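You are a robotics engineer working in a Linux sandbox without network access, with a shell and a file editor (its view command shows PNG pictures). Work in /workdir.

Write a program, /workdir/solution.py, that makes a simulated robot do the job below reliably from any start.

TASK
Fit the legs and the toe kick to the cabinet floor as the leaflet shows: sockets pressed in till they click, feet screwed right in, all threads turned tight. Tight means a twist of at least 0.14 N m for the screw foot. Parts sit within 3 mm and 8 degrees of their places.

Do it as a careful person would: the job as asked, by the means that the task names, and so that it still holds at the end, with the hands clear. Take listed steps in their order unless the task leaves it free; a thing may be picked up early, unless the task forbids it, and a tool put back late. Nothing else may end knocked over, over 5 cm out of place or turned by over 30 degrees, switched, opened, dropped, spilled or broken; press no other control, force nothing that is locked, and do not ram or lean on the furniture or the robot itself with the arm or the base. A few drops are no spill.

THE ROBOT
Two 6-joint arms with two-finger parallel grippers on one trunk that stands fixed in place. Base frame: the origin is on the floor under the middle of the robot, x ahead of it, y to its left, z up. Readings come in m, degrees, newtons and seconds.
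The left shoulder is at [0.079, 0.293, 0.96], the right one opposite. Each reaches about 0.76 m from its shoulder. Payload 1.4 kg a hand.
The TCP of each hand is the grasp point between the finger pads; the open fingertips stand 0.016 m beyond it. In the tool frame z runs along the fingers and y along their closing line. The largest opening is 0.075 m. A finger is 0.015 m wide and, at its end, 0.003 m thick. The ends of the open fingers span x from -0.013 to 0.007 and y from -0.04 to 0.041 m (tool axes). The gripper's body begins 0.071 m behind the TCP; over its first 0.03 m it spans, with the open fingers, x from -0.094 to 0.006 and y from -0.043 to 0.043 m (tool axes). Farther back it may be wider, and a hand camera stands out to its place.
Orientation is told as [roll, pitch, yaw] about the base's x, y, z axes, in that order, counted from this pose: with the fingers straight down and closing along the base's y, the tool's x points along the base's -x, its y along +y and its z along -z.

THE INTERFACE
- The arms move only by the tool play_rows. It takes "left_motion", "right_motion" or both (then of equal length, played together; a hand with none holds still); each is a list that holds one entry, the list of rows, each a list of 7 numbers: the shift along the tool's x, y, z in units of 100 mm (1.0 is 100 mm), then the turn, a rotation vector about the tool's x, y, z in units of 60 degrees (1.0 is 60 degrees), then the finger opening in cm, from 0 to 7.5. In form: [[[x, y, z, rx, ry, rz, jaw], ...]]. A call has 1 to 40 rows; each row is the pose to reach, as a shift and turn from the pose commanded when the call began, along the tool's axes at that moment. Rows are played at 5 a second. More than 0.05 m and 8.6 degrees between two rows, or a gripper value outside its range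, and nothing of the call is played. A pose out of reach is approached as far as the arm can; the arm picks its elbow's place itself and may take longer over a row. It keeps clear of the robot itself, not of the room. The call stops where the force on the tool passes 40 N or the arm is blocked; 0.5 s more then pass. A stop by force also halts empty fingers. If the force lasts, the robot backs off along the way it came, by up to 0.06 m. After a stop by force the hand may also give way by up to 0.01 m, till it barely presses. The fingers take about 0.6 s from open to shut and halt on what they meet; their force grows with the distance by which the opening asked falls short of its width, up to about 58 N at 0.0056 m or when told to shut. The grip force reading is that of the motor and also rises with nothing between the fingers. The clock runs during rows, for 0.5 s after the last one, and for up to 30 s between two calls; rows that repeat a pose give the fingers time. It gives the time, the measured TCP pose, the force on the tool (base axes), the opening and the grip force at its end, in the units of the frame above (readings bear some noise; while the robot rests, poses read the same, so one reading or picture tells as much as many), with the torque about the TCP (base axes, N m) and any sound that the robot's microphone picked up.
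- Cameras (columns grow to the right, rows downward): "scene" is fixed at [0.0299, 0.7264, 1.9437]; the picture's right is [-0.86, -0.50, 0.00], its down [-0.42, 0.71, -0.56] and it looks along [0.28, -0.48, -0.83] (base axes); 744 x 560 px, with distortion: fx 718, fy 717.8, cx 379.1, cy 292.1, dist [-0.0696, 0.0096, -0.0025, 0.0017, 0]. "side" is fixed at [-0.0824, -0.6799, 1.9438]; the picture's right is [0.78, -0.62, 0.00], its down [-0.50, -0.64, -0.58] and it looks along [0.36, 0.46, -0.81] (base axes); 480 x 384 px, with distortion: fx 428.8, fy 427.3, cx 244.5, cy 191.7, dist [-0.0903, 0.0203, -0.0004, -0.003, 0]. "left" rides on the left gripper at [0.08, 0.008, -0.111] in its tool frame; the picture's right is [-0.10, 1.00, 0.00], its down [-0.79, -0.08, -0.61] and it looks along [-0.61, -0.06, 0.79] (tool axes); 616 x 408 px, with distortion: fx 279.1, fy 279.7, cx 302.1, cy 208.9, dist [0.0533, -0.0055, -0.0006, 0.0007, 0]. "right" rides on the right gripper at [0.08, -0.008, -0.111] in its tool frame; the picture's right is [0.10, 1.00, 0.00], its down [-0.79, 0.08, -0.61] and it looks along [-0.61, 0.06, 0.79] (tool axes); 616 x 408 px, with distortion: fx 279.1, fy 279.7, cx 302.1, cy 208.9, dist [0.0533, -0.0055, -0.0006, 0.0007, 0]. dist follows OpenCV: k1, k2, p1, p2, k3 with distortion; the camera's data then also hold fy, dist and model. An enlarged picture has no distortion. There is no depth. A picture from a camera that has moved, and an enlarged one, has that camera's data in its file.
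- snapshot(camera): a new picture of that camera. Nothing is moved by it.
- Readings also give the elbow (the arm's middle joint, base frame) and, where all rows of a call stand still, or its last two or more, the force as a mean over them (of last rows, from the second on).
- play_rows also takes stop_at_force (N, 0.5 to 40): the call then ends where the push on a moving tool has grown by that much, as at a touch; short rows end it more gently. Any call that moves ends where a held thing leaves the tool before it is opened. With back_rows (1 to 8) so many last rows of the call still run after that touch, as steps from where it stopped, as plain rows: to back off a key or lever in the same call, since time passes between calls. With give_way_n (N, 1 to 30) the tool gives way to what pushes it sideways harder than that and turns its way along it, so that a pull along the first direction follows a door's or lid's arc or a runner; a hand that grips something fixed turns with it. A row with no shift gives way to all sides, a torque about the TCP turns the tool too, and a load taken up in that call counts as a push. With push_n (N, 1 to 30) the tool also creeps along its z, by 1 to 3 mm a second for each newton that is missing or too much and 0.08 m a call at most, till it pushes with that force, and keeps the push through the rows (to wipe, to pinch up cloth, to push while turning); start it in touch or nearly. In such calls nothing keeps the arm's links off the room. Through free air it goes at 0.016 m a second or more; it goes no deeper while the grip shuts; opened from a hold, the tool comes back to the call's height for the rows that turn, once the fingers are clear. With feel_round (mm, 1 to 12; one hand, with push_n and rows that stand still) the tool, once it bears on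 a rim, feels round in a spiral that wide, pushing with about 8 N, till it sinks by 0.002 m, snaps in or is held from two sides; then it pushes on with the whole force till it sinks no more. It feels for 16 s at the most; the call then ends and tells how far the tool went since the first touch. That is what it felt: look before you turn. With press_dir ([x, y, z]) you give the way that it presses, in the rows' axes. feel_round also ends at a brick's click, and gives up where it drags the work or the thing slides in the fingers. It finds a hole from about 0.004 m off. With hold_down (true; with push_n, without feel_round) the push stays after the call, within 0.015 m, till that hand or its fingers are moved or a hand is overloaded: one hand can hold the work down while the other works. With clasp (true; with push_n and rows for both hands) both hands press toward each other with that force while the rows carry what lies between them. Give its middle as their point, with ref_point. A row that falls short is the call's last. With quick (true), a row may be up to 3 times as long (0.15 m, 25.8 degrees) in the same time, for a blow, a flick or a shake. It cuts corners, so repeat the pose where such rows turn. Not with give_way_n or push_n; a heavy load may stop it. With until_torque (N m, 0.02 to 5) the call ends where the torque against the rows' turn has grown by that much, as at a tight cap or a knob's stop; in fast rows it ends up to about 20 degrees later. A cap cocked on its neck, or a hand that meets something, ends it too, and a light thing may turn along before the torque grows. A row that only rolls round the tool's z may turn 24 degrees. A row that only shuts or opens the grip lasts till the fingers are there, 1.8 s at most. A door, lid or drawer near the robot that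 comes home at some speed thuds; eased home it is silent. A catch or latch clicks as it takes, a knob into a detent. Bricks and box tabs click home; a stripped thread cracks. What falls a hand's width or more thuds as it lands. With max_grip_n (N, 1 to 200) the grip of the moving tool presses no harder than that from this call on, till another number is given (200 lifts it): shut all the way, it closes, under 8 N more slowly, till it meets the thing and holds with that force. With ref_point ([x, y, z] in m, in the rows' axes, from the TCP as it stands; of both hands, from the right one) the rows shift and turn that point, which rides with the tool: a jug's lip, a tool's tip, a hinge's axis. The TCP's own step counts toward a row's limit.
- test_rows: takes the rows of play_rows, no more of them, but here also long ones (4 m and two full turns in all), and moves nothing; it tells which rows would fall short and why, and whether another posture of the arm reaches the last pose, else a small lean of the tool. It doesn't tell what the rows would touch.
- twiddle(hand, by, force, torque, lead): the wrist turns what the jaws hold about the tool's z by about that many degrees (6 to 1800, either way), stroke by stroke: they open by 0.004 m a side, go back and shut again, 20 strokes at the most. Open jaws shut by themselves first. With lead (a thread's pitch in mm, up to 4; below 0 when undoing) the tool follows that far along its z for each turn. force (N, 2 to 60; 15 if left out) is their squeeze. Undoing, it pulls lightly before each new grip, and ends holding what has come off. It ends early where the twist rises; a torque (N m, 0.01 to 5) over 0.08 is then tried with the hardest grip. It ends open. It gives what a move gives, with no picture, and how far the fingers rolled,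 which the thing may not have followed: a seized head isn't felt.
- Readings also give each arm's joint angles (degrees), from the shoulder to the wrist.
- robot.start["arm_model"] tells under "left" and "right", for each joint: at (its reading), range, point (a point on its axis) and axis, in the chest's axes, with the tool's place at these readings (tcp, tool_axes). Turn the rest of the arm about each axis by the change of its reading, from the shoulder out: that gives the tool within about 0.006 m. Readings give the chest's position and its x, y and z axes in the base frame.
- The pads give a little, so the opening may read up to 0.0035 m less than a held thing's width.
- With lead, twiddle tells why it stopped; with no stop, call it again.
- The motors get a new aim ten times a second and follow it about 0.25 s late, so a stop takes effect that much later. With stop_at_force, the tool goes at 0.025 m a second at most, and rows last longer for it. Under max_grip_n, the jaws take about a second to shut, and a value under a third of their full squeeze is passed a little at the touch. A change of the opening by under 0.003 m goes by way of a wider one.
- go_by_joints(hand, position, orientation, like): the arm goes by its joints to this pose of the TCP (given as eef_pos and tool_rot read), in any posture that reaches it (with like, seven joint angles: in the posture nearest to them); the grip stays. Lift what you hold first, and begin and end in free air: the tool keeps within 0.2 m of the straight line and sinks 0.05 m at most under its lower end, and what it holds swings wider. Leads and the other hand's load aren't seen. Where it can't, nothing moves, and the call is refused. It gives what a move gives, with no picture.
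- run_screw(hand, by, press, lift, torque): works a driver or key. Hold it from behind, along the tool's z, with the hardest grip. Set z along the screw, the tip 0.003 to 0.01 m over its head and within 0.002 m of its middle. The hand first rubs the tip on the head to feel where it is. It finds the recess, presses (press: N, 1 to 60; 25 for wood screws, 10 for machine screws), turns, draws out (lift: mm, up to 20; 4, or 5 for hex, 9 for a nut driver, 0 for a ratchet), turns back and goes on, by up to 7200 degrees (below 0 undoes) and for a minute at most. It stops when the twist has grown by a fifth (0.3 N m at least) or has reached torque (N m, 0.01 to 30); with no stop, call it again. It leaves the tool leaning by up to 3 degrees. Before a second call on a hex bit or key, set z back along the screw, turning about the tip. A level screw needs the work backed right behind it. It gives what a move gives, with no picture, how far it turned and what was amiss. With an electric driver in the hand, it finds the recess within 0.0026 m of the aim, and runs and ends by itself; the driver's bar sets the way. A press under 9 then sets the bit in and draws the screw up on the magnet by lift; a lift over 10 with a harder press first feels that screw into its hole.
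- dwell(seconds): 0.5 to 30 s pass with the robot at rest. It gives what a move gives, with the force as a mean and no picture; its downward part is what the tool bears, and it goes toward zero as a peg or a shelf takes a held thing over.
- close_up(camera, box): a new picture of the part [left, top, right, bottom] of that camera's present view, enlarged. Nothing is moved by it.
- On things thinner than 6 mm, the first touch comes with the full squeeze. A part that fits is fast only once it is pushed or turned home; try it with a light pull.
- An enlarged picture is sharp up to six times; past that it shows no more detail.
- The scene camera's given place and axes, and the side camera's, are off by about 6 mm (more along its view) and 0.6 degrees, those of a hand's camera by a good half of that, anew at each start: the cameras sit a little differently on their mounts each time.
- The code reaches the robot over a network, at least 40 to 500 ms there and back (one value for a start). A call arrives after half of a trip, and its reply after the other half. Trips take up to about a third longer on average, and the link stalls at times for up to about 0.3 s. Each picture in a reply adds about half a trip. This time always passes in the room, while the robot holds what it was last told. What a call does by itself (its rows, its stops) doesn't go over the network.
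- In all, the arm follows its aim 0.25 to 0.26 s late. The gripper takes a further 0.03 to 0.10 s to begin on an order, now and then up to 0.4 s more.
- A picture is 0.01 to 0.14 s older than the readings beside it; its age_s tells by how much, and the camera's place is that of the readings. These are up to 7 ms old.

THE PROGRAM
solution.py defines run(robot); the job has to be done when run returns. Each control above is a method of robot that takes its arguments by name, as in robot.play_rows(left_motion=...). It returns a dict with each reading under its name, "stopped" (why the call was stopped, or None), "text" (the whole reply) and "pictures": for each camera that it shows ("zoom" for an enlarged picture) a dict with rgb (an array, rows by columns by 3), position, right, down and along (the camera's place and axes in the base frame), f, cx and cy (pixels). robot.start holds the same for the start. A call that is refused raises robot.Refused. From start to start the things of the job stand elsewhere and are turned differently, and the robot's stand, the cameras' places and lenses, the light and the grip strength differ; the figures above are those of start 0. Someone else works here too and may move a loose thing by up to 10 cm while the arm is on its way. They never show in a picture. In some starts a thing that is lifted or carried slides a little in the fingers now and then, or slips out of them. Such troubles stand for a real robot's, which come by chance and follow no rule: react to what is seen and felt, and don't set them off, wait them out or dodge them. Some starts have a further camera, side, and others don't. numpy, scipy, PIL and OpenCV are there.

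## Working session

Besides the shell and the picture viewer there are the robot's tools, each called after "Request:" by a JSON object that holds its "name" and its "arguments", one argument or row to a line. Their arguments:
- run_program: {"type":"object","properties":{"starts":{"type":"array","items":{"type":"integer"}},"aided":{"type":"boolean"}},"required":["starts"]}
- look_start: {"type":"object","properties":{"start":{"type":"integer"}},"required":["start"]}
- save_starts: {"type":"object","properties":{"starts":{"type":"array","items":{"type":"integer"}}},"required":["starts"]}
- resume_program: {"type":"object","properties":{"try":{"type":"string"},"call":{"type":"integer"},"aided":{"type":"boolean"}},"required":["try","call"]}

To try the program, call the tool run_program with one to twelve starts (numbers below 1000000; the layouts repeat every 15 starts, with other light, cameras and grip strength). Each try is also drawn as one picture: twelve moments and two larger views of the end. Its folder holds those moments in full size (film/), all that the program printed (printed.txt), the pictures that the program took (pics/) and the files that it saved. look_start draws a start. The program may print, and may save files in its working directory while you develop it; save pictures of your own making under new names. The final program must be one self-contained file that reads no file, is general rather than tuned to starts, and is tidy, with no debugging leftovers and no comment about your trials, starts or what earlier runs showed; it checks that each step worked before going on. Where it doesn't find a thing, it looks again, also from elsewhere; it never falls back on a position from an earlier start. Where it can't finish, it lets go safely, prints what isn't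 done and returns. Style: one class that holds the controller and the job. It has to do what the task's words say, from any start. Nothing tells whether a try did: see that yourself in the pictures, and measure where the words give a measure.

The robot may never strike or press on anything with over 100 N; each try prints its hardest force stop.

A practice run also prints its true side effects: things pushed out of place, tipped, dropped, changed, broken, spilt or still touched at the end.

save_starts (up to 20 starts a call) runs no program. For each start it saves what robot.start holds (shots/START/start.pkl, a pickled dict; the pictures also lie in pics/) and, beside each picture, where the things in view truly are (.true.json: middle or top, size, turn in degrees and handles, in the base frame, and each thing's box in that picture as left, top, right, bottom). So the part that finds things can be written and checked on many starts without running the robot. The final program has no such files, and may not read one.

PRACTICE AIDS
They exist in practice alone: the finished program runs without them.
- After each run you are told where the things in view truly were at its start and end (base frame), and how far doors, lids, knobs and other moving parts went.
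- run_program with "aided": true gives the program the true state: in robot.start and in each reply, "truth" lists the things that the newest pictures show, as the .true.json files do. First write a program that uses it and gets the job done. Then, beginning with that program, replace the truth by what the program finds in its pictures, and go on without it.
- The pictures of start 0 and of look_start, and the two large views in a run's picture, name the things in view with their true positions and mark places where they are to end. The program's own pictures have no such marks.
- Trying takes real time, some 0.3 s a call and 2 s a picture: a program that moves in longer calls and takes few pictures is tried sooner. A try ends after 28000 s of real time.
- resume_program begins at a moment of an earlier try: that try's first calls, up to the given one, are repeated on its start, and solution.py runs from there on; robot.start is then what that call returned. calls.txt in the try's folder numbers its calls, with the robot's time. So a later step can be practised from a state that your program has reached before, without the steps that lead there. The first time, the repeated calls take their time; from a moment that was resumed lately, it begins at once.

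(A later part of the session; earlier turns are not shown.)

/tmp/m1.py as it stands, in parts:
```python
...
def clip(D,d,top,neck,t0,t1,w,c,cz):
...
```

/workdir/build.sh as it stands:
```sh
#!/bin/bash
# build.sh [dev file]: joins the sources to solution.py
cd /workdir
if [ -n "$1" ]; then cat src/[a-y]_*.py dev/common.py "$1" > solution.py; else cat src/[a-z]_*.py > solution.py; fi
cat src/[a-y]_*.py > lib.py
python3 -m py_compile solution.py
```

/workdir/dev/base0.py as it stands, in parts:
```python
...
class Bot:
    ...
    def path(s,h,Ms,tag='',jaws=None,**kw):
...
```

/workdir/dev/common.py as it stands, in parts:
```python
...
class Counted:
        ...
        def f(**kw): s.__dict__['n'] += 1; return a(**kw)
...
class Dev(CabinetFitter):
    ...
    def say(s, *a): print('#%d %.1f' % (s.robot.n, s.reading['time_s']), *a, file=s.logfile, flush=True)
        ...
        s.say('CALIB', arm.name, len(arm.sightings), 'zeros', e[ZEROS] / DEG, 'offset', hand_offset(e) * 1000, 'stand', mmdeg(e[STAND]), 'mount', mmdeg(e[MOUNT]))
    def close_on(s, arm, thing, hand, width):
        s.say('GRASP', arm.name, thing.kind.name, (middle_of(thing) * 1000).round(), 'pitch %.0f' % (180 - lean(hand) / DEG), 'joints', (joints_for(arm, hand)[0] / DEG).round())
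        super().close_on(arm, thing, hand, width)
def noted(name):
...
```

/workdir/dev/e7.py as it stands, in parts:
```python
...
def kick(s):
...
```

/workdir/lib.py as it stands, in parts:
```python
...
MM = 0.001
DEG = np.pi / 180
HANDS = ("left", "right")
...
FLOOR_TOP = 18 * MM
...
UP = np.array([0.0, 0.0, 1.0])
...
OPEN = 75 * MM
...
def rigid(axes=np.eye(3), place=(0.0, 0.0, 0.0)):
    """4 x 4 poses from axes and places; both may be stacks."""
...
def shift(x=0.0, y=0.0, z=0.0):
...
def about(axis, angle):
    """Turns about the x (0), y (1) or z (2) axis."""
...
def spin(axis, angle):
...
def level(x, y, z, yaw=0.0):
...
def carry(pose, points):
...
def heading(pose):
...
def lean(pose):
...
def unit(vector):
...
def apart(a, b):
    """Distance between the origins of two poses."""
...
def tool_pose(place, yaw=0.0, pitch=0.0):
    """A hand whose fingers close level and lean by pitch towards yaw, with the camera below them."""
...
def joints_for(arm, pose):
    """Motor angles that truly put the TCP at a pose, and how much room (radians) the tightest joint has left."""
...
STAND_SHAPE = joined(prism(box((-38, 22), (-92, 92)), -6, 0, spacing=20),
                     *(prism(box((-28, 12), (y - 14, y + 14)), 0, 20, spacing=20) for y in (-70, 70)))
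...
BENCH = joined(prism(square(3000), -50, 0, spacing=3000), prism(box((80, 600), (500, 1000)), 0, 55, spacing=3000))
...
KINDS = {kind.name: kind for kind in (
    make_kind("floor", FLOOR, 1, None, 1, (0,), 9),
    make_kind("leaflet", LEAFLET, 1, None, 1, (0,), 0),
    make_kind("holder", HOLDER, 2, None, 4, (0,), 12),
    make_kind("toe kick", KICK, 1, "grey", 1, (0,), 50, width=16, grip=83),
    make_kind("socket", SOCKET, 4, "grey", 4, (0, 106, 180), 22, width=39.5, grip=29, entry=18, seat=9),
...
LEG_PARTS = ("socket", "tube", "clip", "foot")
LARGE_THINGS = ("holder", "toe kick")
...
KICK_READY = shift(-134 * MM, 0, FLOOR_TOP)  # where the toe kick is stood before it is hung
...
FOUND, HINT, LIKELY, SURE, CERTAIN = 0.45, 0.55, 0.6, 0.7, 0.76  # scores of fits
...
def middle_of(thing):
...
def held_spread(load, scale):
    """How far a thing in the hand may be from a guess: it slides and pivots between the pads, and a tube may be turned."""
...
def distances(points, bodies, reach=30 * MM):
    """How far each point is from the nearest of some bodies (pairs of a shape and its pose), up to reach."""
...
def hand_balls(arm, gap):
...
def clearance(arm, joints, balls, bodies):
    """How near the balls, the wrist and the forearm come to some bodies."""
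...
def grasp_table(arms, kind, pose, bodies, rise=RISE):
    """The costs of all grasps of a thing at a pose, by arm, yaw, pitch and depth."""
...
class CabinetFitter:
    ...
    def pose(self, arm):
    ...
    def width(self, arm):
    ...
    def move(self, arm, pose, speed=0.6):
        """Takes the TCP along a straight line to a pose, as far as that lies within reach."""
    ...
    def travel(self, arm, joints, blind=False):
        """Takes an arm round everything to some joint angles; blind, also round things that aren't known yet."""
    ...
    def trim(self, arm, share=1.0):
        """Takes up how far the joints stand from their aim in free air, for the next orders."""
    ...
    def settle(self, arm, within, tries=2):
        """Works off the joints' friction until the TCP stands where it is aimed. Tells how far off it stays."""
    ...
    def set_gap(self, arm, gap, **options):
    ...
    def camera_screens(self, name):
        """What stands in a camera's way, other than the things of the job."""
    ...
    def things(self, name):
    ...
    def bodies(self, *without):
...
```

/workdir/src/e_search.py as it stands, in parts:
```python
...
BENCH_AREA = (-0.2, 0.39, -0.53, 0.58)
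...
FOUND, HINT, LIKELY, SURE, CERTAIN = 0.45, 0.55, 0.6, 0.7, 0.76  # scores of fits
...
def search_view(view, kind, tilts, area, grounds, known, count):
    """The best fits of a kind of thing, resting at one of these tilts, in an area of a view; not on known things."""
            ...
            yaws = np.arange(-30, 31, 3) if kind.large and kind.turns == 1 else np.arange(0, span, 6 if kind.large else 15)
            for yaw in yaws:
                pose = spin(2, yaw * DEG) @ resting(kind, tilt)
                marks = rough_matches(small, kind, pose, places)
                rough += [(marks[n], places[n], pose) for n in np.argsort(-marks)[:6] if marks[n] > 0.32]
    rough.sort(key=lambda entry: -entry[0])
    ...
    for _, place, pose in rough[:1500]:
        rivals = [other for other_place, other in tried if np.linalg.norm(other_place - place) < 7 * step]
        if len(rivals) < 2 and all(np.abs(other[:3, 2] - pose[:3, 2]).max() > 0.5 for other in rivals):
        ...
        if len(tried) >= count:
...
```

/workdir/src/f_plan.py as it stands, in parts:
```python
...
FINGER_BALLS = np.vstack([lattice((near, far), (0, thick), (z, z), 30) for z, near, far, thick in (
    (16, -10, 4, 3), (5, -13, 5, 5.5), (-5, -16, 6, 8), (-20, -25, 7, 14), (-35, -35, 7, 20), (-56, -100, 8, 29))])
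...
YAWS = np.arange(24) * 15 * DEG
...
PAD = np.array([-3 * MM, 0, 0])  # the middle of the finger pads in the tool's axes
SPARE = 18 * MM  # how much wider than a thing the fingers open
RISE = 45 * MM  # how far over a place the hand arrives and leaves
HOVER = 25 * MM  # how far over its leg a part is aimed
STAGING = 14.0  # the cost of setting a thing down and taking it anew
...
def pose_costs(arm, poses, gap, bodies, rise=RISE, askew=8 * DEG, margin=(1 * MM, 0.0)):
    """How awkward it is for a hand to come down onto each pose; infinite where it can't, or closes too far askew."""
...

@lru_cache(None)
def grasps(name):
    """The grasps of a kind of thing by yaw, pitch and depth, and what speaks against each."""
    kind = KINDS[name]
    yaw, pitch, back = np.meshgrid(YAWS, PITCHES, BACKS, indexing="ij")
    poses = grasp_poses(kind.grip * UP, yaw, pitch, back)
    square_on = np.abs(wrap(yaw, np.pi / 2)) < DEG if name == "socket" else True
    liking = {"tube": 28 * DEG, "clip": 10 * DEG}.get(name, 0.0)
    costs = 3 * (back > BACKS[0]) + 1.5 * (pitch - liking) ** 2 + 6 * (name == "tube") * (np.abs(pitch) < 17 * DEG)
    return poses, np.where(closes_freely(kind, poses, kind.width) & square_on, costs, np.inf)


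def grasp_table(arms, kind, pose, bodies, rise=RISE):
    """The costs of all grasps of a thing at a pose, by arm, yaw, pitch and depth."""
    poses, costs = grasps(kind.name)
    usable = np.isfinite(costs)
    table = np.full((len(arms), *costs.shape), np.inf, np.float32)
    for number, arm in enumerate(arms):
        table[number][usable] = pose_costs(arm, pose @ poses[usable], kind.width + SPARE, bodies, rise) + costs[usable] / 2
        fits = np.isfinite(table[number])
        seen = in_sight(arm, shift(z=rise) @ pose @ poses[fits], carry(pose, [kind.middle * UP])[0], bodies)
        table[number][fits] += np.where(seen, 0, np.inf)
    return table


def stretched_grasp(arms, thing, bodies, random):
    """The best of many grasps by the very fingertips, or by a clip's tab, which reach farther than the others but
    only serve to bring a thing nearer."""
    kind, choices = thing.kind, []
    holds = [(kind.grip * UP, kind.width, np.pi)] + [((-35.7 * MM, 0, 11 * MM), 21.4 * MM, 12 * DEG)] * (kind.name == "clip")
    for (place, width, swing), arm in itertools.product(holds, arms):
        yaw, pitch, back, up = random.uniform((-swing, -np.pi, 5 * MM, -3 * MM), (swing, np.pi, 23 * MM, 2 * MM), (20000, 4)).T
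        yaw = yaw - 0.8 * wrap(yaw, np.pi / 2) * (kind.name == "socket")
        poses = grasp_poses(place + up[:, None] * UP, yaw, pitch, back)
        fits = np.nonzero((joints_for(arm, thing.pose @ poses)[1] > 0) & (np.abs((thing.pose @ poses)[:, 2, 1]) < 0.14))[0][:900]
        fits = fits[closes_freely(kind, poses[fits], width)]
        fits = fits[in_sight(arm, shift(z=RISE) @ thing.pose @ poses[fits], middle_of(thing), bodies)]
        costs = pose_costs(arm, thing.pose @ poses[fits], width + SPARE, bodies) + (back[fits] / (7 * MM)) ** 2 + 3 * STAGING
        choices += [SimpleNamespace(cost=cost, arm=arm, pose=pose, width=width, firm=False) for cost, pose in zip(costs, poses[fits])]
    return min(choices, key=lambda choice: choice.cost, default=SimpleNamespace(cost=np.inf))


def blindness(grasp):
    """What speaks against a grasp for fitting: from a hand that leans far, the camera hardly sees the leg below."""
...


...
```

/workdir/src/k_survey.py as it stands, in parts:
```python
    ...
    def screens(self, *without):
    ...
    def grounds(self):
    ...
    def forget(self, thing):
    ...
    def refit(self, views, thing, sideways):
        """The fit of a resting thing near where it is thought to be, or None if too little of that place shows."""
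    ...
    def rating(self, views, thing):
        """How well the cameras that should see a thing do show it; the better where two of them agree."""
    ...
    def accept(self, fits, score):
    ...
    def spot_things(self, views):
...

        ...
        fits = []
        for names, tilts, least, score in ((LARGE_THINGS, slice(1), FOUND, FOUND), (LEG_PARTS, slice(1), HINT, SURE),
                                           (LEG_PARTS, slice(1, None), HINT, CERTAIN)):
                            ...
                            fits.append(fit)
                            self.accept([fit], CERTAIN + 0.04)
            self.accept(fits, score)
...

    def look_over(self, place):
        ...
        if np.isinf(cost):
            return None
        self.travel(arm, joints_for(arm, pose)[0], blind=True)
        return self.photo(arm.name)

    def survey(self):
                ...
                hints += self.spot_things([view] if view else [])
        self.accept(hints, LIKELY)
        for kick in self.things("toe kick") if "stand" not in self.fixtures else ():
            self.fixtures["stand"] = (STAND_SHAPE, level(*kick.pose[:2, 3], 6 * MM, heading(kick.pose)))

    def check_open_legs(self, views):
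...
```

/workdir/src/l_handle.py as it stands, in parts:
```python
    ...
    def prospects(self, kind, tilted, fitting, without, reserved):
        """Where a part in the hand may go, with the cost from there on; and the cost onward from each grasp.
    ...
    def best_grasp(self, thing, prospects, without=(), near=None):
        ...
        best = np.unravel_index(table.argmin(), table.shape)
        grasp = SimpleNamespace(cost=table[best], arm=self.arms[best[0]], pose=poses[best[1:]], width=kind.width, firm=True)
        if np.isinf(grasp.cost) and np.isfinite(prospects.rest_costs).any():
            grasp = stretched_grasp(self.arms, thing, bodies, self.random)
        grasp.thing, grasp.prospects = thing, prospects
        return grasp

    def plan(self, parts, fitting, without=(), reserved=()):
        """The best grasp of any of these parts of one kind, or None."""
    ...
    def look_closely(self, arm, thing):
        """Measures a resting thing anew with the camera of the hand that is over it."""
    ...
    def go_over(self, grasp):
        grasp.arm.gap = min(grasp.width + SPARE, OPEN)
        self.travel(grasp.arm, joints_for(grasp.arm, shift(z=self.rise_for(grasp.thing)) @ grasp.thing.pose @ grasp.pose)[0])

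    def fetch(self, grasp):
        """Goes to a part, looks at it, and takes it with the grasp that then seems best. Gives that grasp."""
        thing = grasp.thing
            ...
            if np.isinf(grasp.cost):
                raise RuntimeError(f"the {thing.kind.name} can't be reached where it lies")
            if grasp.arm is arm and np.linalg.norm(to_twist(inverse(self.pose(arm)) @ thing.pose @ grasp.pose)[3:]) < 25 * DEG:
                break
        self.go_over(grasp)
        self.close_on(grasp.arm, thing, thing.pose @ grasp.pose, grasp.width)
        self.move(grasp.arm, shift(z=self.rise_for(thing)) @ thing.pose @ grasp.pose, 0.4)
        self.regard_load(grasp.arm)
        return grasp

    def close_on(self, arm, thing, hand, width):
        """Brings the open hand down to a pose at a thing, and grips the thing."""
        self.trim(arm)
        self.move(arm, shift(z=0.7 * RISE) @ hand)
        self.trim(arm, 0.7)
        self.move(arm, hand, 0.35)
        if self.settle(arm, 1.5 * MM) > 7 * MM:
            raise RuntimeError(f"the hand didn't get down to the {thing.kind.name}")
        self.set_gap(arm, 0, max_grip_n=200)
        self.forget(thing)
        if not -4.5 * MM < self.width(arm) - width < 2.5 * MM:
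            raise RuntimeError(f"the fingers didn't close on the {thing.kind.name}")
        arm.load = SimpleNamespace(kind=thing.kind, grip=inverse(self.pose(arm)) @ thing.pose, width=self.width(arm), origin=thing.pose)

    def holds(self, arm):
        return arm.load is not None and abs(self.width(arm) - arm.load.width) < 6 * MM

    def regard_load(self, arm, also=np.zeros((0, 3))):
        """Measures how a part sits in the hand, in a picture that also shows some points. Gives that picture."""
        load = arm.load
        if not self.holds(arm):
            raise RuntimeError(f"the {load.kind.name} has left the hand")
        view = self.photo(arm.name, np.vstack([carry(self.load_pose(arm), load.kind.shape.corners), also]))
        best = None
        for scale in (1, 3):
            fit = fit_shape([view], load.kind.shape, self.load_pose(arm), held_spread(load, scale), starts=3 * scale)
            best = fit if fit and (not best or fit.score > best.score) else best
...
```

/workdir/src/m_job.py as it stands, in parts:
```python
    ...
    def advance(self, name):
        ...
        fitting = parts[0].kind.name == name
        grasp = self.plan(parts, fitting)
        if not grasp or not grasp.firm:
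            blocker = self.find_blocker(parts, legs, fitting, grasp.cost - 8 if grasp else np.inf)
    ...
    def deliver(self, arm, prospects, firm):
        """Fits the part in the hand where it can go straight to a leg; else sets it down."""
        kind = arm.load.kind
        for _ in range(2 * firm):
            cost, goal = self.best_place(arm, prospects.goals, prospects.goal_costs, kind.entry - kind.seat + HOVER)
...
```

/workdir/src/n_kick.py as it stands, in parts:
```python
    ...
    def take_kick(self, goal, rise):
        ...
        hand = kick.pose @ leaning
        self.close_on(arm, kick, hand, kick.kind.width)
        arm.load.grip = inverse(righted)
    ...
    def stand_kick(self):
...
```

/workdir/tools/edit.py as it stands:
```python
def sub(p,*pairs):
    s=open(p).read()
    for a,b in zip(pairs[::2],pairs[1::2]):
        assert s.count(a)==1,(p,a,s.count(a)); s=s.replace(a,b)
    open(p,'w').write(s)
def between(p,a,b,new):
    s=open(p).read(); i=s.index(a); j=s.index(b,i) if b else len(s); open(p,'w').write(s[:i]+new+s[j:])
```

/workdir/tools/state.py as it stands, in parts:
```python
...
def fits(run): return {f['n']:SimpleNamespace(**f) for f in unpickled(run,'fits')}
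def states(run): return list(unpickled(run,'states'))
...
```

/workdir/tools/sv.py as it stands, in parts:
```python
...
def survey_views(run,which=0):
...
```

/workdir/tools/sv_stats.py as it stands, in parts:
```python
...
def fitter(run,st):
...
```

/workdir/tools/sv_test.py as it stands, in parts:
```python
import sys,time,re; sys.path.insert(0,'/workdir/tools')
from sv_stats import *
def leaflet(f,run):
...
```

```bash
cd /workdir; export OMP_NUM_THREADS=1 OPENBLAS_NUM_THREADS=1; cat > /tmp/ed.py <<'E'
import sys; sys.path.insert(0,'/workdir/tools')
from edit import *
sub('src/e_search.py','if np.linalg.norm(other_place - place) < 7 * step]','if np.linalg.norm((other_place - place) * (1, 1, 9)) < 7 * step]')
sub('src/k_survey.py','(LARGE_THINGS, slice(1), FOUND, FOUND)','(LARGE_THINGS, slice(1), FOUND, HINT)',
'        self.accept(hints, LIKELY)\n','        self.accept(hints, LIKELY)\n        self.accept([hint for hint in hints if hint.kind.large], FOUND)\n')
E
python3 /tmp/ed.py; ./build.sh; cat > /tmp/t8.py <<'E'
import sys,time,re; sys.path.insert(0,'/workdir/tools')
from sv_test import *
for n in (30,31,32,33,34,35,36,38,39,41,42,43):
    run=f'018_start{n}'; V,st=survey_views(run); V=[v for v in V[2:] if v.name not in HANDS]; f=fitter(run,st); leaflet(f,run)
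    for v in V: v.screens=f.camera_screens(v.name)
    out=[]
    for only in (None,'scene','side'):
        W=[v for v in V if only in (None,v.name)]; f.loose=[]; fits=[]
        for name in LARGE_THINGS:
            for v in W:
                for x in search_view(v,KINDS[name],(0,),BENCH_AREA,f.grounds(),[],6):
                    if x.score>0.45: x.s0=x.score; x.score=f.rating(W,x); fits.append(x)
        fits.sort(key=lambda x:-x.score); keep=[]
        for x in fits:
            if not any(x.kind is y.kind and apart(x.pose,y.pose)<0.02 for y in keep): keep.append(x)
        out.append(' '.join(f'{x.kind.name[0]}({x.pose[0,3]*1000:.0f},{x.pose[1,3]*1000:.0f}){x.score:.2f}' for x in keep[:6]))
    print(n,'\n   '.join(out),flush=True)
E
timeout 570 python3 /tmp/t8.py
```

```text
30 t(192,3)0.91 h(26,311)0.86 h(24,-284)0.86 t(193,-27)0.80 t(191,25)0.77 t(200,-46)0.77
   h(24,-284)0.85 h(26,311)0.82 t(192,3)0.79 t(193,-27)0.65 t(191,25)0.61
   t(198,15)0.90 t(198,-15)0.83 t(200,-46)0.81 h(27,311)0.76 h(24,-284)0.72 t(194,77)0.65
31 t(232,-2)0.92 h(26,312)0.85 h(33,-278)0.78 t(233,22)0.78 t(235,99)0.71 t(223,-33)0.69
   t(224,9)0.83 h(26,312)0.83 h(33,-278)0.78 t(223,-33)0.57
   t(234,-5)0.90 t(237,105)0.80 t(233,22)0.79 h(28,310)0.75 t(233,-42)0.69 t(232,-76)0.64
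32 t(220,-10)0.98 h(27,311)0.96 t(214,-44)0.87 t(226,23)0.85 t(229,46)0.83 h(27,-309)0.80
   h(27,310)0.95 h(28,-311)0.72 t(282,-170)0.47
   t(220,-10)0.90 h(27,311)0.82 t(198,-132)0.80 t(214,-44)0.78 t(194,-157)0.77 h(27,-309)0.75
33 t(189,-5)0.92 h(35,282)0.92 h(49,-285)0.81 t(190,-72)0.73 t(189,98)0.67 t(190,-154)0.65
   h(34,283)0.83 h(49,-285)0.64 h(57,-374)0.60
   t(189,-8)0.89 h(35,281)0.87 t(191,104)0.70 t(189,141)0.67 t(189,-74)0.66 t(190,-154)0.58
34 h(27,312)0.96 h(27,-311)0.96 t(188,5)0.87 t(189,-39)0.74 t(189,-106)0.68 t(189,98)0.64
   h(27,-309)0.92 t(189,8)0.88 h(27,312)0.87 t(189,-106)0.75 t(189,-39)0.75 t(188,-170)0.68
   h(27,310)0.91 h(27,-311)0.85 t(184,-5)0.75 t(338,18)0.61 t(184,96)0.60 t(168,110)0.47
35 h(28,309)0.97 t(217,-52)0.91 h(17,-297)0.90 t(206,-35)0.69 t(219,6)0.68 h(17,-248)0.57
   h(26,311)0.88 t(208,-42)0.80 h(16,-296)0.76 t(209,1)0.54
   h(28,309)0.92 h(17,-297)0.91 t(218,-54)0.90 h(17,-248)0.71 t(219,6)0.70 h(-76,-301)0.50
36 h(26,-310)1.00 t(188,5)0.87 h(31,305)0.81 t(183,-28)0.71 t(180,38)0.69 t(188,-62)0.68
   h(26,-310)0.91 h(31,305)0.76 t(182,4)0.73 t(180,38)0.59 t(183,-28)0.54
   h(27,-309)0.95 t(189,6)0.88 t(188,-37)0.75 t(188,-62)0.75 h(32,304)0.73 t(259,-57)0.60
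38 h(27,312)0.96 t(190,4)0.93 h(35,-287)0.86 t(187,-46)0.73 t(185,-69)0.70 t(183,-103)0.66
   h(26,311)0.86 t(182,-1)0.82 h(36,-289)0.77
   h(27,312)0.91 t(190,4)0.90 h(35,-287)0.82 t(183,-103)0.75 t(187,-47)0.75 t(185,-69)0.72
39 h(25,-312)0.94 t(206,-47)0.91 h(42,306)0.89 t(195,-6)0.70 t(208,-126)0.58 t(-151,206)0.50
   h(25,-312)0.89 h(41,306)0.81 t(196,-44)0.78 t(195,-6)0.56
   t(206,-47)0.90 h(27,-310)0.84 h(42,306)0.84 t(-151,206)0.60 t(209,-134)0.59 t(151,33)0.40
41 h(27,311)0.97 h(27,-310)0.95 t(188,9)0.92 t(189,-30)0.81 t(192,-107)0.74 t(192,-141)0.72
   t(188,9)0.92 h(27,-310)0.89 h(27,311)0.86 t(192,-107)0.83 t(189,-30)0.83 t(192,-141)0.79
   h(27,310)0.93 h(26,-310)0.87 t(182,4)0.78 t(349,-95)0.69 t(184,-44)0.63 t(-197,-294)0.56
42 t(213,-80)0.93 h(28,309)0.93 t(218,-32)0.79 h(24,-282)0.75 t(246,25)0.73 t(191,-152)0.67
   t(213,-80)0.91 h(28,309)0.90 t(246,25)0.81 t(228,-29)0.81 h(25,-283)0.72 t(191,-152)0.62
   t(207,-70)0.83 h(27,310)0.81 h(24,-282)0.64 t(218,-32)0.64
43 h(26,-312)0.94 h(-5,316)0.93 t(188,4)0.90 t(188,-46)0.76 t(188,108)0.64 h(-6,405)0.55
   t(189,5)0.91 h(27,-310)0.90 h(-5,316)0.89 t(188,-46)0.81 t(188,108)0.60 h(-6,405)0.51
   h(26,-312)0.84 h(-5,314)0.83 t(183,-4)0.78 t(182,98)0.53 h(293,0)0.48
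```

```bash
cd /workdir; export OMP_NUM_THREADS=1 OPENBLAS_NUM_THREADS=1; cat > /tmp/t9.py <<'E'
import sys,time,re; sys.path.insert(0,'/workdir/tools')
from sv_test import *
rng=np.random.default_rng(0)
for n,call,name,place in ((30,297,'clip',None),(38,270,'clip',None),(39,562,'foot',(317,-417)),(41,227,'clip',None),(31,242,'clip',None)):
    run=f'018_start{n}'; st=[x for k,x in states(run) if k==call][0]; f=fitter(run,st); leaflet(f,run)
    parts=f.things(name) if place is None else [SimpleNamespace(kind=KINDS[name],pose=shift(place[0]*MM,place[1]*MM))]
    print(n,[(t.kind.name,*(middle_of(t)*1000).round().astype(int).tolist()) for t in f.loose])
    for part in parts:
      for without in ((),f.things('toe kick')):
        arm=f.arms[1]; base=carry(arm.stand,[arm.links.base])[0]; c=middle_of(part); yaw0=np.arctan2(*(c-base)[1::-1]); bodies=f.bodies(part,*without)
        firm=np.isfinite(grasp_table(f.arms,part.kind,part.pose,bodies)).sum(); print('  ',(c*1000).round(),'dist %.0f'%(1000*np.linalg.norm((c-base)[:2])),'firm',firm,'without',len(without))
        for roll in (0,45,90,115,-45,-90,-115):
            res=[]
            for pitch in range(30,90,5):
                r,dy=np.meshgrid(np.arange(-25,12,1)*MM,np.arange(-30,31,10)*DEG); r,dy=r.ravel(),dy.ravel(); yaw=yaw0+dy
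                tip=c*(1,1,0)+np.c_[r*np.cos(yaw),r*np.sin(yaw),0*r+(0.013 if name=='clip' else 0.034)]
                P=tool_pose(tip,yaw,pitch*DEG)@spin(2,roll*DEG)@shift(3*MM,0,-16*MM)
                j,room=joints_for(arm,P); ok=room>0
                if ok.any(): ok[ok]=clearance(arm,j[ok],hand_balls(arm,0 if name=='clip' else 0.034),bodies)>2*MM
                if ok.any(): res.append(f'{pitch}:{r[ok].max()*1000:.0f}')
            if res: print('      roll',roll,*res)
        if n in (30,39,31): break
E
timeout 570 python3 /tmp/t9.py
```

```text
30 [('holder', 24, -284, 12), ('holder', 26, 311, 11), ('toe kick', 197, 7, 50), ('foot', 179, -247, 30), ('foot', -27, -245, 37), ('clip', 325, -349, 10), ('foot', -16, -427, 31), ('foot', -128, -445, 30)]
   [ 325. -349.   10.] dist 715 firm 0 without 0
      roll 45 60:-20
      roll 90 50:-16 55:-4 60:5 65:11
      roll 115 45:-24 50:-11
      roll -45 55:-20 60:-8
      roll -90 50:-16 55:-4 60:5 65:11
38 [('holder', 26, 310, 12), ('holder', 35, -288, 12), ('clip', 261, -103, 9), ('foot', -14, -331, 38), ('foot', 125, -432, 31), ('foot', -13, -436, 31), ('foot', 407, -62, 24), ('toe kick', -134, -5, 66)]
   [ 261. -103.    9.] dist 683 firm 0 without 0
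      roll 0 45:-18 50:-3 55:11
      roll 45 40:-25 45:-6 50:10 55:-23
      roll 90 35:-18 40:0 45:11 50:11 55:11 60:11 65:11
      roll 115 35:-10 40:6 45:11 50:11
      roll -45 40:-25 45:-6 50:10 55:11 60:11
      roll -90 35:-18 40:0 45:11 50:11 55:11 60:11 65:11
   [ 261. -103.    9.] dist 683 firm 0 without 1
      roll 0 45:-18 50:-3 55:11
      roll 45 40:-25 45:-6 50:10 55:-23
      roll 90 35:-18 40:0 45:11 50:11 55:11 60:11 65:11
      roll 115 35:-10 40:6 45:11 50:11
      roll -45 40:-25 45:-6 50:10 55:11 60:11
      roll -90 35:-18 40:0 45:11 50:11 55:11 60:11 65:11
39 [('holder', 26, -312, 11), ('holder', 41, 306, 11), ('toe kick', -134, 2, 67), ('foot', 318, -420, 32)]
   [ 317. -417.   32.] dist 737 firm 0 without 0
      roll 45 55:-24 60:-23 65:-23
      roll 90 50:-14 55:-7 60:-7 65:-3 70:-4 75:-5
      roll 115 50:-15 55:-6
      roll -45 70:-25
      roll -90 50:-14 55:-8 60:-9 65:-4 70:-5 75:-6
      roll -115 50:-17 55:-9
41 [('holder', 27, 311, 11), ('toe kick', 188, 8, 49), ('holder', 27, -310, 12), ('clip', 271, -85, 9), ('foot', 312, -350, 31), ('foot', -73, -458, 31), ('foot', 182, -299, 30), ('foot', 340, -202, 26)]
   [271. -85.   9.] dist 635 firm 1 without 0
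      roll 0 30:-13 35:8
      roll 45 35:7 40:11
      roll 90 40:11
   [271. -85.   9.] dist 635 firm 17 without 1
      roll 0 30:-13 35:8 40:11 45:11 50:11
      roll 45 30:2 35:11 40:11 45:11 50:11 55:11
      roll 90 30:11 35:11 40:11 45:11 50:11 55:11 60:11 65:11
      roll 115 30:11 35:11 40:11 45:11 50:11
      roll -45 30:2 35:11 40:11 45:11 50:11 55:11 60:11
      roll -90 30:11 35:11 40:11 45:11 50:11 55:11 60:11 65:11
      roll -115 30:11 35:11 40:11 45:11
31 [('holder', 26, 311, 12), ('holder', 33, -278, 12), ('toe kick', 224, 8, 50), ('foot', 203, -266, 29), ('foot', -12, -230, 36), ('clip', 303, -435, 9), ('foot', -52, -432, 30), ('foot', 30, -433, 30)]
   [ 303. -435.    9.] dist 676 firm 0 without 0
      roll 0 35:-24 40:-3 45:11 50:11 55:11
      roll 45 35:-10 40:10 45:11 50:11 55:11 60:11
      roll 90 30:-2 35:11 40:11 45:11 50:11 55:11 60:11 65:11
      roll 115 30:6 35:11 40:11 45:11 50:11
      roll -45 35:-10 40:9 45:11 50:11 55:11 60:11
      roll -90 30:-2 35:11 40:11 45:11 50:11 55:11 60:11 65:11
      roll -115 30:5 35:11 40:11 45:11 50:11
```

```bash
cd /workdir; export OMP_NUM_THREADS=1 OPENBLAS_NUM_THREADS=1; cat > /tmp/ed.py <<'E'
import sys; sys.path.insert(0,'/workdir/tools')
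from edit import *
between('src/f_plan.py','def stretched_grasp','def blindness','''@lru_cache(None)
def nips(name):
    """Ways to get at an upright clip or foot from farther off than by any grasp, in its own axes, and what speaks against
    each: the shut fingertips hook into the clip's ring; the rolled hand pinches the edge of the foot's head."""
    if name == "foot":
        yaw, roll, pitch = np.array(list(itertools.product(YAWS / DEG, (-90, 90), (70, 75)))).T * DEG
        hands = tool_pose((0, 0, 34 * MM), yaw, pitch) @ spin(2, roll) @ rigid(place=-PAD - 33 * MM * UP)
        return SimpleNamespace(poses=hands, costs=6.0 * (pitch < 72 * DEG), gap=34 * MM, back=shift(z=-22 * MM), lift=5 * MM)
    yaw, roll, pitch, inset = np.array(list(itertools.product(YAWS, np.arange(-2, 3) * 45 * DEG, np.arange(25, 66, 5) * DEG,
                                                              np.array([-4, 2, 8]) * MM))).T
    room = (17.7 * MM + inset) * np.tan(np.where(roll == 0, 85, 76) * DEG - pitch)
    hands = tool_pose(np.zeros(3), yaw, pitch) @ spin(2, roll)
    tips = carry(hands, np.vstack([FINGER_BALLS[:4, :3], FINGER_BALLS[:4, :3] * (1, -1, 1)]))
    hands[:, :2, 3] = inset[:, None] * np.c_[np.cos(yaw), np.sin(yaw)] - tips.mean(1)[:, :2]
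    hands[:, 2, 3] = 18 * MM - np.clip(room - 2 * MM, 4 * MM, 8 * MM) - tips[..., 2].min(1)
    costs = np.where(room > 5 * MM, (np.maximum(12 * MM - room, 0) / (2 * MM)) ** 2 + (inset / (4 * MM)) ** 2, np.inf)
    return SimpleNamespace(poses=hands, costs=costs, gap=0.0, back=np.eye(4), lift=0.0)


def best_nip(arms, part, bodies):
    """The best way to draw a part towards an arm, along a free lane, or None."""
    if part.kind.name not in ("clip", "foot") or lean(part.pose) > 10 * DEG:
        return None
    nip, choices = nips(part.kind.name), []
    hands = part.pose @ nip.poses
    for arm in arms:
        costs = nip.costs + pose_costs(arm, hands, nip.gap, bodies, 0, np.pi / 2)
        costs += pose_costs(arm, shift(z=NIP_RISE) @ hands @ nip.back, nip.gap, bodies, 0, np.pi / 2) / 2
        best = np.argsort(costs)[:min(np.isfinite(costs).sum(), 12)]
        inward = unit((carry(arm.stand, [arm.links.base])[0] - part.pose[:3, 3]) * (1, 1, 0))
        for turn, length in itertools.product(np.arange(-45, 46, 15) * DEG, (35 * MM, 50 * MM, 70 * MM)) if len(best) else ():
            lane = rigid(place=np.outer((0.5, 1), about(2, turn) @ inward * length))
            free = distances(carry(lane @ part.pose, part.kind.shape.edges[:, :3] + 5 * MM * UP), [body for body in bodies if body[0] is not BENCH]).min()
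            if free > 4 * MM:
                total = costs[best] + sum(pose_costs(arm, step @ hands[best] @ nip.back, nip.gap, bodies, NIP_RISE, np.pi / 2) for step in lane) / 2
                total += (70 * MM - length * np.cos(turn)) / (3 * MM) + (30 * MM - free) / (3 * MM)
                choices.append(SimpleNamespace(cost=total.min(), arm=arm, part=part, hand=hands[best[total.argmin()]], way=lane[1, :3, 3]))
    return min((choice for choice in choices if np.isfinite(choice.cost)), key=lambda choice: choice.cost, default=None)


''')
sub('src/f_plan.py','HOVER = 25 * MM','NIP_RISE = 25 * MM  # the same where the arm is at full stretch\nHOVER = 25 * MM')
sub('src/l_handle.py','''        grasp = SimpleNamespace(cost=table[best], arm=self.arms[best[0]], pose=poses[best[1:]], width=kind.width, firm=True)
        if np.isinf(grasp.cost) and np.isfinite(prospects.rest_costs).any():
            grasp = stretched_grasp(self.arms, thing, bodies, self.random)
        grasp.thing, grasp.prospects = thing, prospects
        return grasp
''','''        return SimpleNamespace(cost=table[best], arm=self.arms[best[0]], pose=poses[best[1:]], thing=thing, prospects=prospects)
''','min(grasp.width + SPARE, OPEN)','min(grasp.thing.kind.width + SPARE, OPEN)',
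'''takes it with the grasp that then seems best. Gives that grasp."""''','''takes it with the grasp that then seems best. Gives the arm, or None
        if the part turns out to lie so that no grasp serves."""''',
'''                raise RuntimeError(f"the {thing.kind.name} can't be reached where it lies")
''','''                return None
''','self.close_on(grasp.arm, thing, thing.pose @ grasp.pose, grasp.width)','self.close_on(grasp.arm, thing, thing.pose @ grasp.pose)',
'''        self.regard_load(grasp.arm)
        return grasp

    def close_on(self, arm, thing, hand, width):''','''        self.regard_load(grasp.arm)
        return grasp.arm

    def draw_nearer(self, nip):
        """Draws a part that no grasp reaches towards the arm, by the fingertips."""
        arm, part, how = nip.arm, nip.part, nips(nip.part.kind.name)
        arm.gap, place = how.gap, middle_of(part)
        self.travel(arm, joints_for(arm, shift(z=NIP_RISE) @ nip.hand @ how.back)[0])
        self.look_closely(arm, part)
        hand = rigid(place=middle_of(part) - place) @ nip.hand
        for pose in (shift(z=0.0 if how.gap else 12 * MM) @ hand @ how.back, hand):
            self.trim(arm, 0.7)
            self.move(arm, pose, 0.15)
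        self.settle(arm, 1 * MM)
        self.forget(part)
        self.surveyed = False
        self.set_gap(arm, 0, max_grip_n=10)
        for share in (0.1, 0.3, 0.6, 1):
            end = rigid(place=share * nip.way + how.lift * UP) @ hand
            self.move(arm, end, 0.15)
            self.trim(arm, 0.6)
        self.set_gap(arm, how.gap)
        self.move(arm, end @ how.back, 0.2)
        self.move(arm, shift(z=RISE) @ end @ how.back, 0.3)

    def close_on(self, arm, thing, hand):''','self.width(arm) - width <','self.width(arm) - thing.kind.width <',
'held_spread(load, scale), starts=3 * scale)','held_spread(load, scale), self.screens(), 3 * scale)')
between('src/m_job.py','        grasp = self.plan(parts, fitting)\n','        """Fits the part in the hand','''        grasp = self.plan(parts, fitting) or self.make_way(parts, legs, fitting)
        arm = grasp and self.fetch(grasp)
        if arm:
            self.deliver(arm, grasp.prospects)

    def nip_for(self, parts, without=()):
        """The best way to draw one of some parts nearer, of those that no hand can grasp; or None."""
        far = [part for part in parts if np.isinf(grasp_table(self.arms, part.kind, part.pose, self.bodies(part, *without)).min())]
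        nips_found = [best_nip(self.arms, part, self.bodies(part, *without)) for part in far or parts * (self.setbacks > 2)]
        return min(filter(None, nips_found), key=lambda nip: nip.cost, default=None)

    def make_way(self, parts, legs, fitting):
        """Where none of some parts can be brought to its place: draws one nearer, or stands the toe kick elsewhere, or
        gives the grasp with which to take another part out of the way."""
        places = np.vstack([[middle_of(part) for part in parts], np.c_[legs, [FLOOR_TOP] * len(legs)]])
        others = [thing for thing in self.loose if thing.kind.name != "holder" and all(thing is not part for part in parts)
                  and apart(thing.pose, KICK_READY) > 20 * MM]
        others = sorted(others, key=lambda thing: distances(places, [(thing.kind.shape, thing.pose)], 0.3).min())[:4]
        nip = self.nip_for(parts)
        options = [(nip.cost, None)] if nip else []
        for group in [[other] for other in others] + [others] * (len(others) > 1):
            way = self.plan(parts, fitting, group) or self.nip_for(parts, group)
            options += [(way.cost + 50 * len(group) ** 2 * (len(group) > 1) + STAGING * (1 + 2 * other.kind.large), other)
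                        for other in group if way]
        for _, other in sorted(options, key=lambda option: option[0]):
            if other is None:
                return self.draw_nearer(nip)
            if other.kind.large:
                return self.stand_kick()
            grasp = self.plan([other], False, reserved=[(middle_of(part), 0.17) for part in parts])
            if grasp:
                return grasp
        for part in parts:
            self.doubts.append(middle_of(part))
            self.forget(part)
        raise RuntimeError(f"no {parts[0].kind.name} can be brought to its place")

    def deliver(self, arm, prospects):
''')
sub('src/m_job.py','for _ in range(2 * firm):','for _ in range(2):')
sub('src/n_kick.py','self.close_on(arm, kick, hand, kick.kind.width)','self.close_on(arm, kick, hand)')
sub('src/k_survey.py','self.accept([fit], CERTAIN + 0.04)','self.accept([fit] * (name in LEG_PARTS), CERTAIN + 0.04)',
'''        for kick in self.things("toe kick") if "stand" not in self.fixtures else ():
            self.fixtures["stand"] = (STAND_SHAPE, level(*kick.pose[:2, 3], 6 * MM, heading(kick.pose)))
''','''        for kick in self.things("toe kick"):
            fit = self.refit(views, kick, 6 * MM)
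            kick.pose = fit.pose if fit and fit.score > LIKELY else kick.pose
            self.fixtures.setdefault("stand", (STAND_SHAPE, level(*kick.pose[:2, 3], 6 * MM, heading(kick.pose))))
''')
sub('dev/common.py','''    def close_on(s, arm, thing, hand, width):''','''    def draw_nearer(s, nip):
        s.say('GRASP nip', nip.arm.name, nip.part.kind.name, (middle_of(nip.part) * 1000).round(), 'pitch %.0f' % (180 - lean(nip.hand) / DEG), 'joints', (joints_for(nip.arm, nip.hand)[0] / DEG).round(), 'way', (nip.way * 1000).round())
        super().draw_nearer(nip)
    def close_on(s, arm, thing, hand):''','super().close_on(arm, thing, hand, width)','super().close_on(arm, thing, hand)')
E
python3 /tmp/ed.py; ./build.sh; W=190 tools/lg.sh 018_start33 0 99999 'STEP|TROUBLE|RESULT slide|KICK|see_tabs|GRASP.*kick' | tail -45
```

```text
#828 1348.9 fit178 regard_load<regard_kick KICK v[180] moved [-0.3 2.9 1.6 1.8 0 -0.3] at [-126 3.4 57.5 1.9 0 -0.3] score 0.48 n 74
#828 1348.9 fit179 regard_load<regard_kick KICK v[180] moved [-0.5 -8.2 0.9 -3.6 0 0.3] at [-126.2 -7.7 56.7 -3.5 0 0.3] score 0.51 n 79
#830 1348.9 fit180 regard_kick<hang_kick KICK v[181, 182] moved [-1.4 -1.2 1.5 0.9 1 1.4] at [-127.6 -8.9 58.2 -2.6 1 1.7] score 0.37 n 513
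#838 1361.1 RESULT slide_kick False
#849 1374.7 RESULT slide_kick False
#861 1389.1 RESULT slide_kick False
#865 1392.0 fit181 regard_load<regard_kick KICK v[183] moved [-0.2 -4.1 -0.3 -2.3 0 -0.1] at [-126.3 -4.5 55.3 -2.5 0.1 -0.2] score 0.51 n 82
#865 1392.0 fit182 regard_load<regard_kick KICK v[183] moved [3 -8.4 0.1 -2.9 -1.8 -0.1] at [-123.1 -8.8 55.7 -3.1 -1.8 -0.3] score 0.55 n 113
#867 1392.0 fit183 regard_kick<hang_kick KICK v[184, 185] moved [1.2 -0.4 -2.2 0.8 -0.7 -1.7] at [-121.9 -9.1 53.5 -2.3 -2.4 -2 ] score 0.28 n 526
#875 1405.6 RESULT slide_kick False
#883 1418.1 RESULT slide_kick False
#892 1431.8 RESULT slide_kick False
#897 1435.9 fit184 regard_load<regard_kick KICK v[186] moved [0 -0.2 0.1 0.1 0.1 0.1] at [-124.8 2 57.2 0.2 -0.1 -0.1] score 0.49 n 74
#897 1435.9 fit185 regard_load<regard_kick KICK v[186] moved [-0.6 -3 0.6 0.2 0.4 0.1] at [-125.4 -0.7 57.7 0.3 0.2 -0.1] score 0.54 n 80
#899 1435.9 fit186 regard_kick<hang_kick KICK v[187, 188] moved [0.2 -0.6 -0.7 1.4 -0.3 -0.5] at [-125.2 -1.4 56.9 1.7 -0.1 -0.6] score 0.24 n 507
#906 1448.3 RESULT slide_kick False
#919 1465.1 RESULT slide_kick False
#919 1465.1 TROUBLE in next_step RuntimeError("the toe kick doesn't go down on the tabs") ['next_step:2104', 'next_step:2013', 'hang_kick:1940']
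#922 1467.2 fit187 regard_load<regard_kick KICK v[189] moved [0 -0.6 -0.3 0.1 0.1 0.4] at [-139 -7.2 44.5 -1.1 0.9 0.3] score 0.47 n 75
#922 1467.2 fit188 regard_load<regard_kick KICK v[189] moved [-14.2 -9.9 3.5 -6.6 8.2 1.1] at [-153.2 -16.5 48.4 -7.8 9 1 ] score 0.72 n 93
#924 1467.2 fit189 regard_kick<put_kick KICK v[190, 191] moved [1.1 -0.2 -0.5 -0.4 0.3 -0.8] at [-152.1 -16.6 47.9 -8.2 9.4 0.2] score 0.19 n 541
#933 1479.2 fit190 refit<look_closely KICK v[192] moved [10.3 -0.1 -0.1 -0.2 0.1 -1.6] at [-123.8 -2.8 17.9 -0.2 0.1 -1.3] score 0.72 n 126
#947 1489.5 STEP the toe kick real 2764 cpu 171
#953 1489.5 fit200 see_tabs<hang_kick CLIP v[203, 204, 205, 206] moved [1.9 -0.9 0 0 0 1.5] at [-73.7 120.3 46 0 0 1.7] score 0.48 n 201
#953 1489.5 fit201 see_tabs<hang_kick CLIP v[203, 204, 205, 206] moved [1.7 0.4 0 0 0 3.4] at [-74.4 -120.9 46 0 0 3.4] score 0.56 n 203
#955 1501.0 fit202 refit<look_closely KICK v[207] moved [1.9 0.2 -2.3 0.1 -0.2 0.3] at [-122 -2.6 15.6 -0.1 -0.1 -1 ] score 0.75 n 108
#955 1501.0 GRASP left toe kick [-122 -2 66] pitch 11 joints [-61 25 103 37 4 31]
#961 1508.8 TROUBLE in next_step RuntimeError('the left arm was stopped: stopped in row 1 (left hand): the held thing left the tool; ') ['next_step:2104', 'next_step:2013', 'hang_kick:1933',
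#975 1519.2 STEP the toe kick real 2812 cpu 175
#977 1528.5 fit203 refit<look_closely KICK v[216] moved [-0.1 1 -2.1 0.2 0.1 0 ] at [-122.1 15.7 14.8 0.3 0.5 -0.5] score 0.77 n 112
#977 1528.5 GRASP left toe kick [-122 15 65] pitch 5 joints [-60 27 101 43 2 31]
#984 1536.8 fit204 regard_load<regard_kick KICK v[217] moved [-0.7 -1.6 2.3 -1 0.4 -0.2] at [-130.9 -4.4 53.1 -1.6 -0.5 -0.2] score 0.74 n 67
#986 1536.8 fit205 regard_kick<put_kick KICK v[218, 219] moved [0.1 -0.2 1 0.5 0 0.3] at [-130.8 -4.6 54.1 -1.1 -0.6 0.1] score 0.70 n 500
#994 1546.8 fit206 refit<look_closely KICK v[220] moved [0 1.1 -3 0 0.2 0.1] at [-134.7 0.8 15 0 0.2 0 ] score 0.72 n 144
#994 1546.8 STEP the toe kick real 2846 cpu 175
#1001 1552.4 fit216 see_tabs<hang_kick CLIP v[223, 224, 225, 226] moved [1.8 -0.8 -0.1 0 0 -2.3] at [-73.8 120.4 45.9 0 0 -2.1] score 0.38 n 258
#1001 1552.4 fit217 see_tabs<hang_kick CLIP v[223, 224, 225, 226] moved [1.7 0.4 0 0 0 3.6] at [-74.4 -120.9 46 0 0 3.6] score 0.47 n 243
#1003 1560.2 fit218 refit<look_closely KICK v[227] moved [-0.2 0.7 0.7 0.1 0 -0.3] at [-134.9 1.5 15.7 0.2 0.2 -0.2] score 0.72 n 117
#1003 1560.2 GRASP right toe kick [-135 1 66] pitch 5 joints [58 34 93 61 1 -27]
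#1012 1569.9 fit219 regard_load<regard_kick KICK v[228] moved [-0.1 -4.2 0 -2.4 0 0.1] at [-125.4 -3.9 56.6 -2.3 0.1 0.1] score 0.47 n 74
#1012 1569.9 fit220 regard_load<regard_kick KICK v[228] moved [3.4 6.1 4.4 4 -1.8 -0.5] at [-121.9 6.4 61 4.1 -1.7 -0.6] score 0.63 n 67
#1014 1569.9 fit221 regard_kick<hang_kick KICK v[229, 230] moved [-2.9 -1 -1.5 -1.6 2.4 -0.5] at [-124.8 5.4 59.5 2.5 0.6 -1.1] score 0.44 n 501
#1021 1582.0 RESULT slide_kick True
#1029 1590.6 fit231 hang_kick KICK v[233, 234] moved [-4.6 -2.1 0 0 0.6 1.3] at [-116.3 2.9 18 0 0.6 1.3] score 0.48 n 546
#1029 1590.6 TROUBLE in next_step RuntimeError("the toe kick isn't in its place") ['next_step:2104', 'next_step:2013', 'hang_kick:1950']
```

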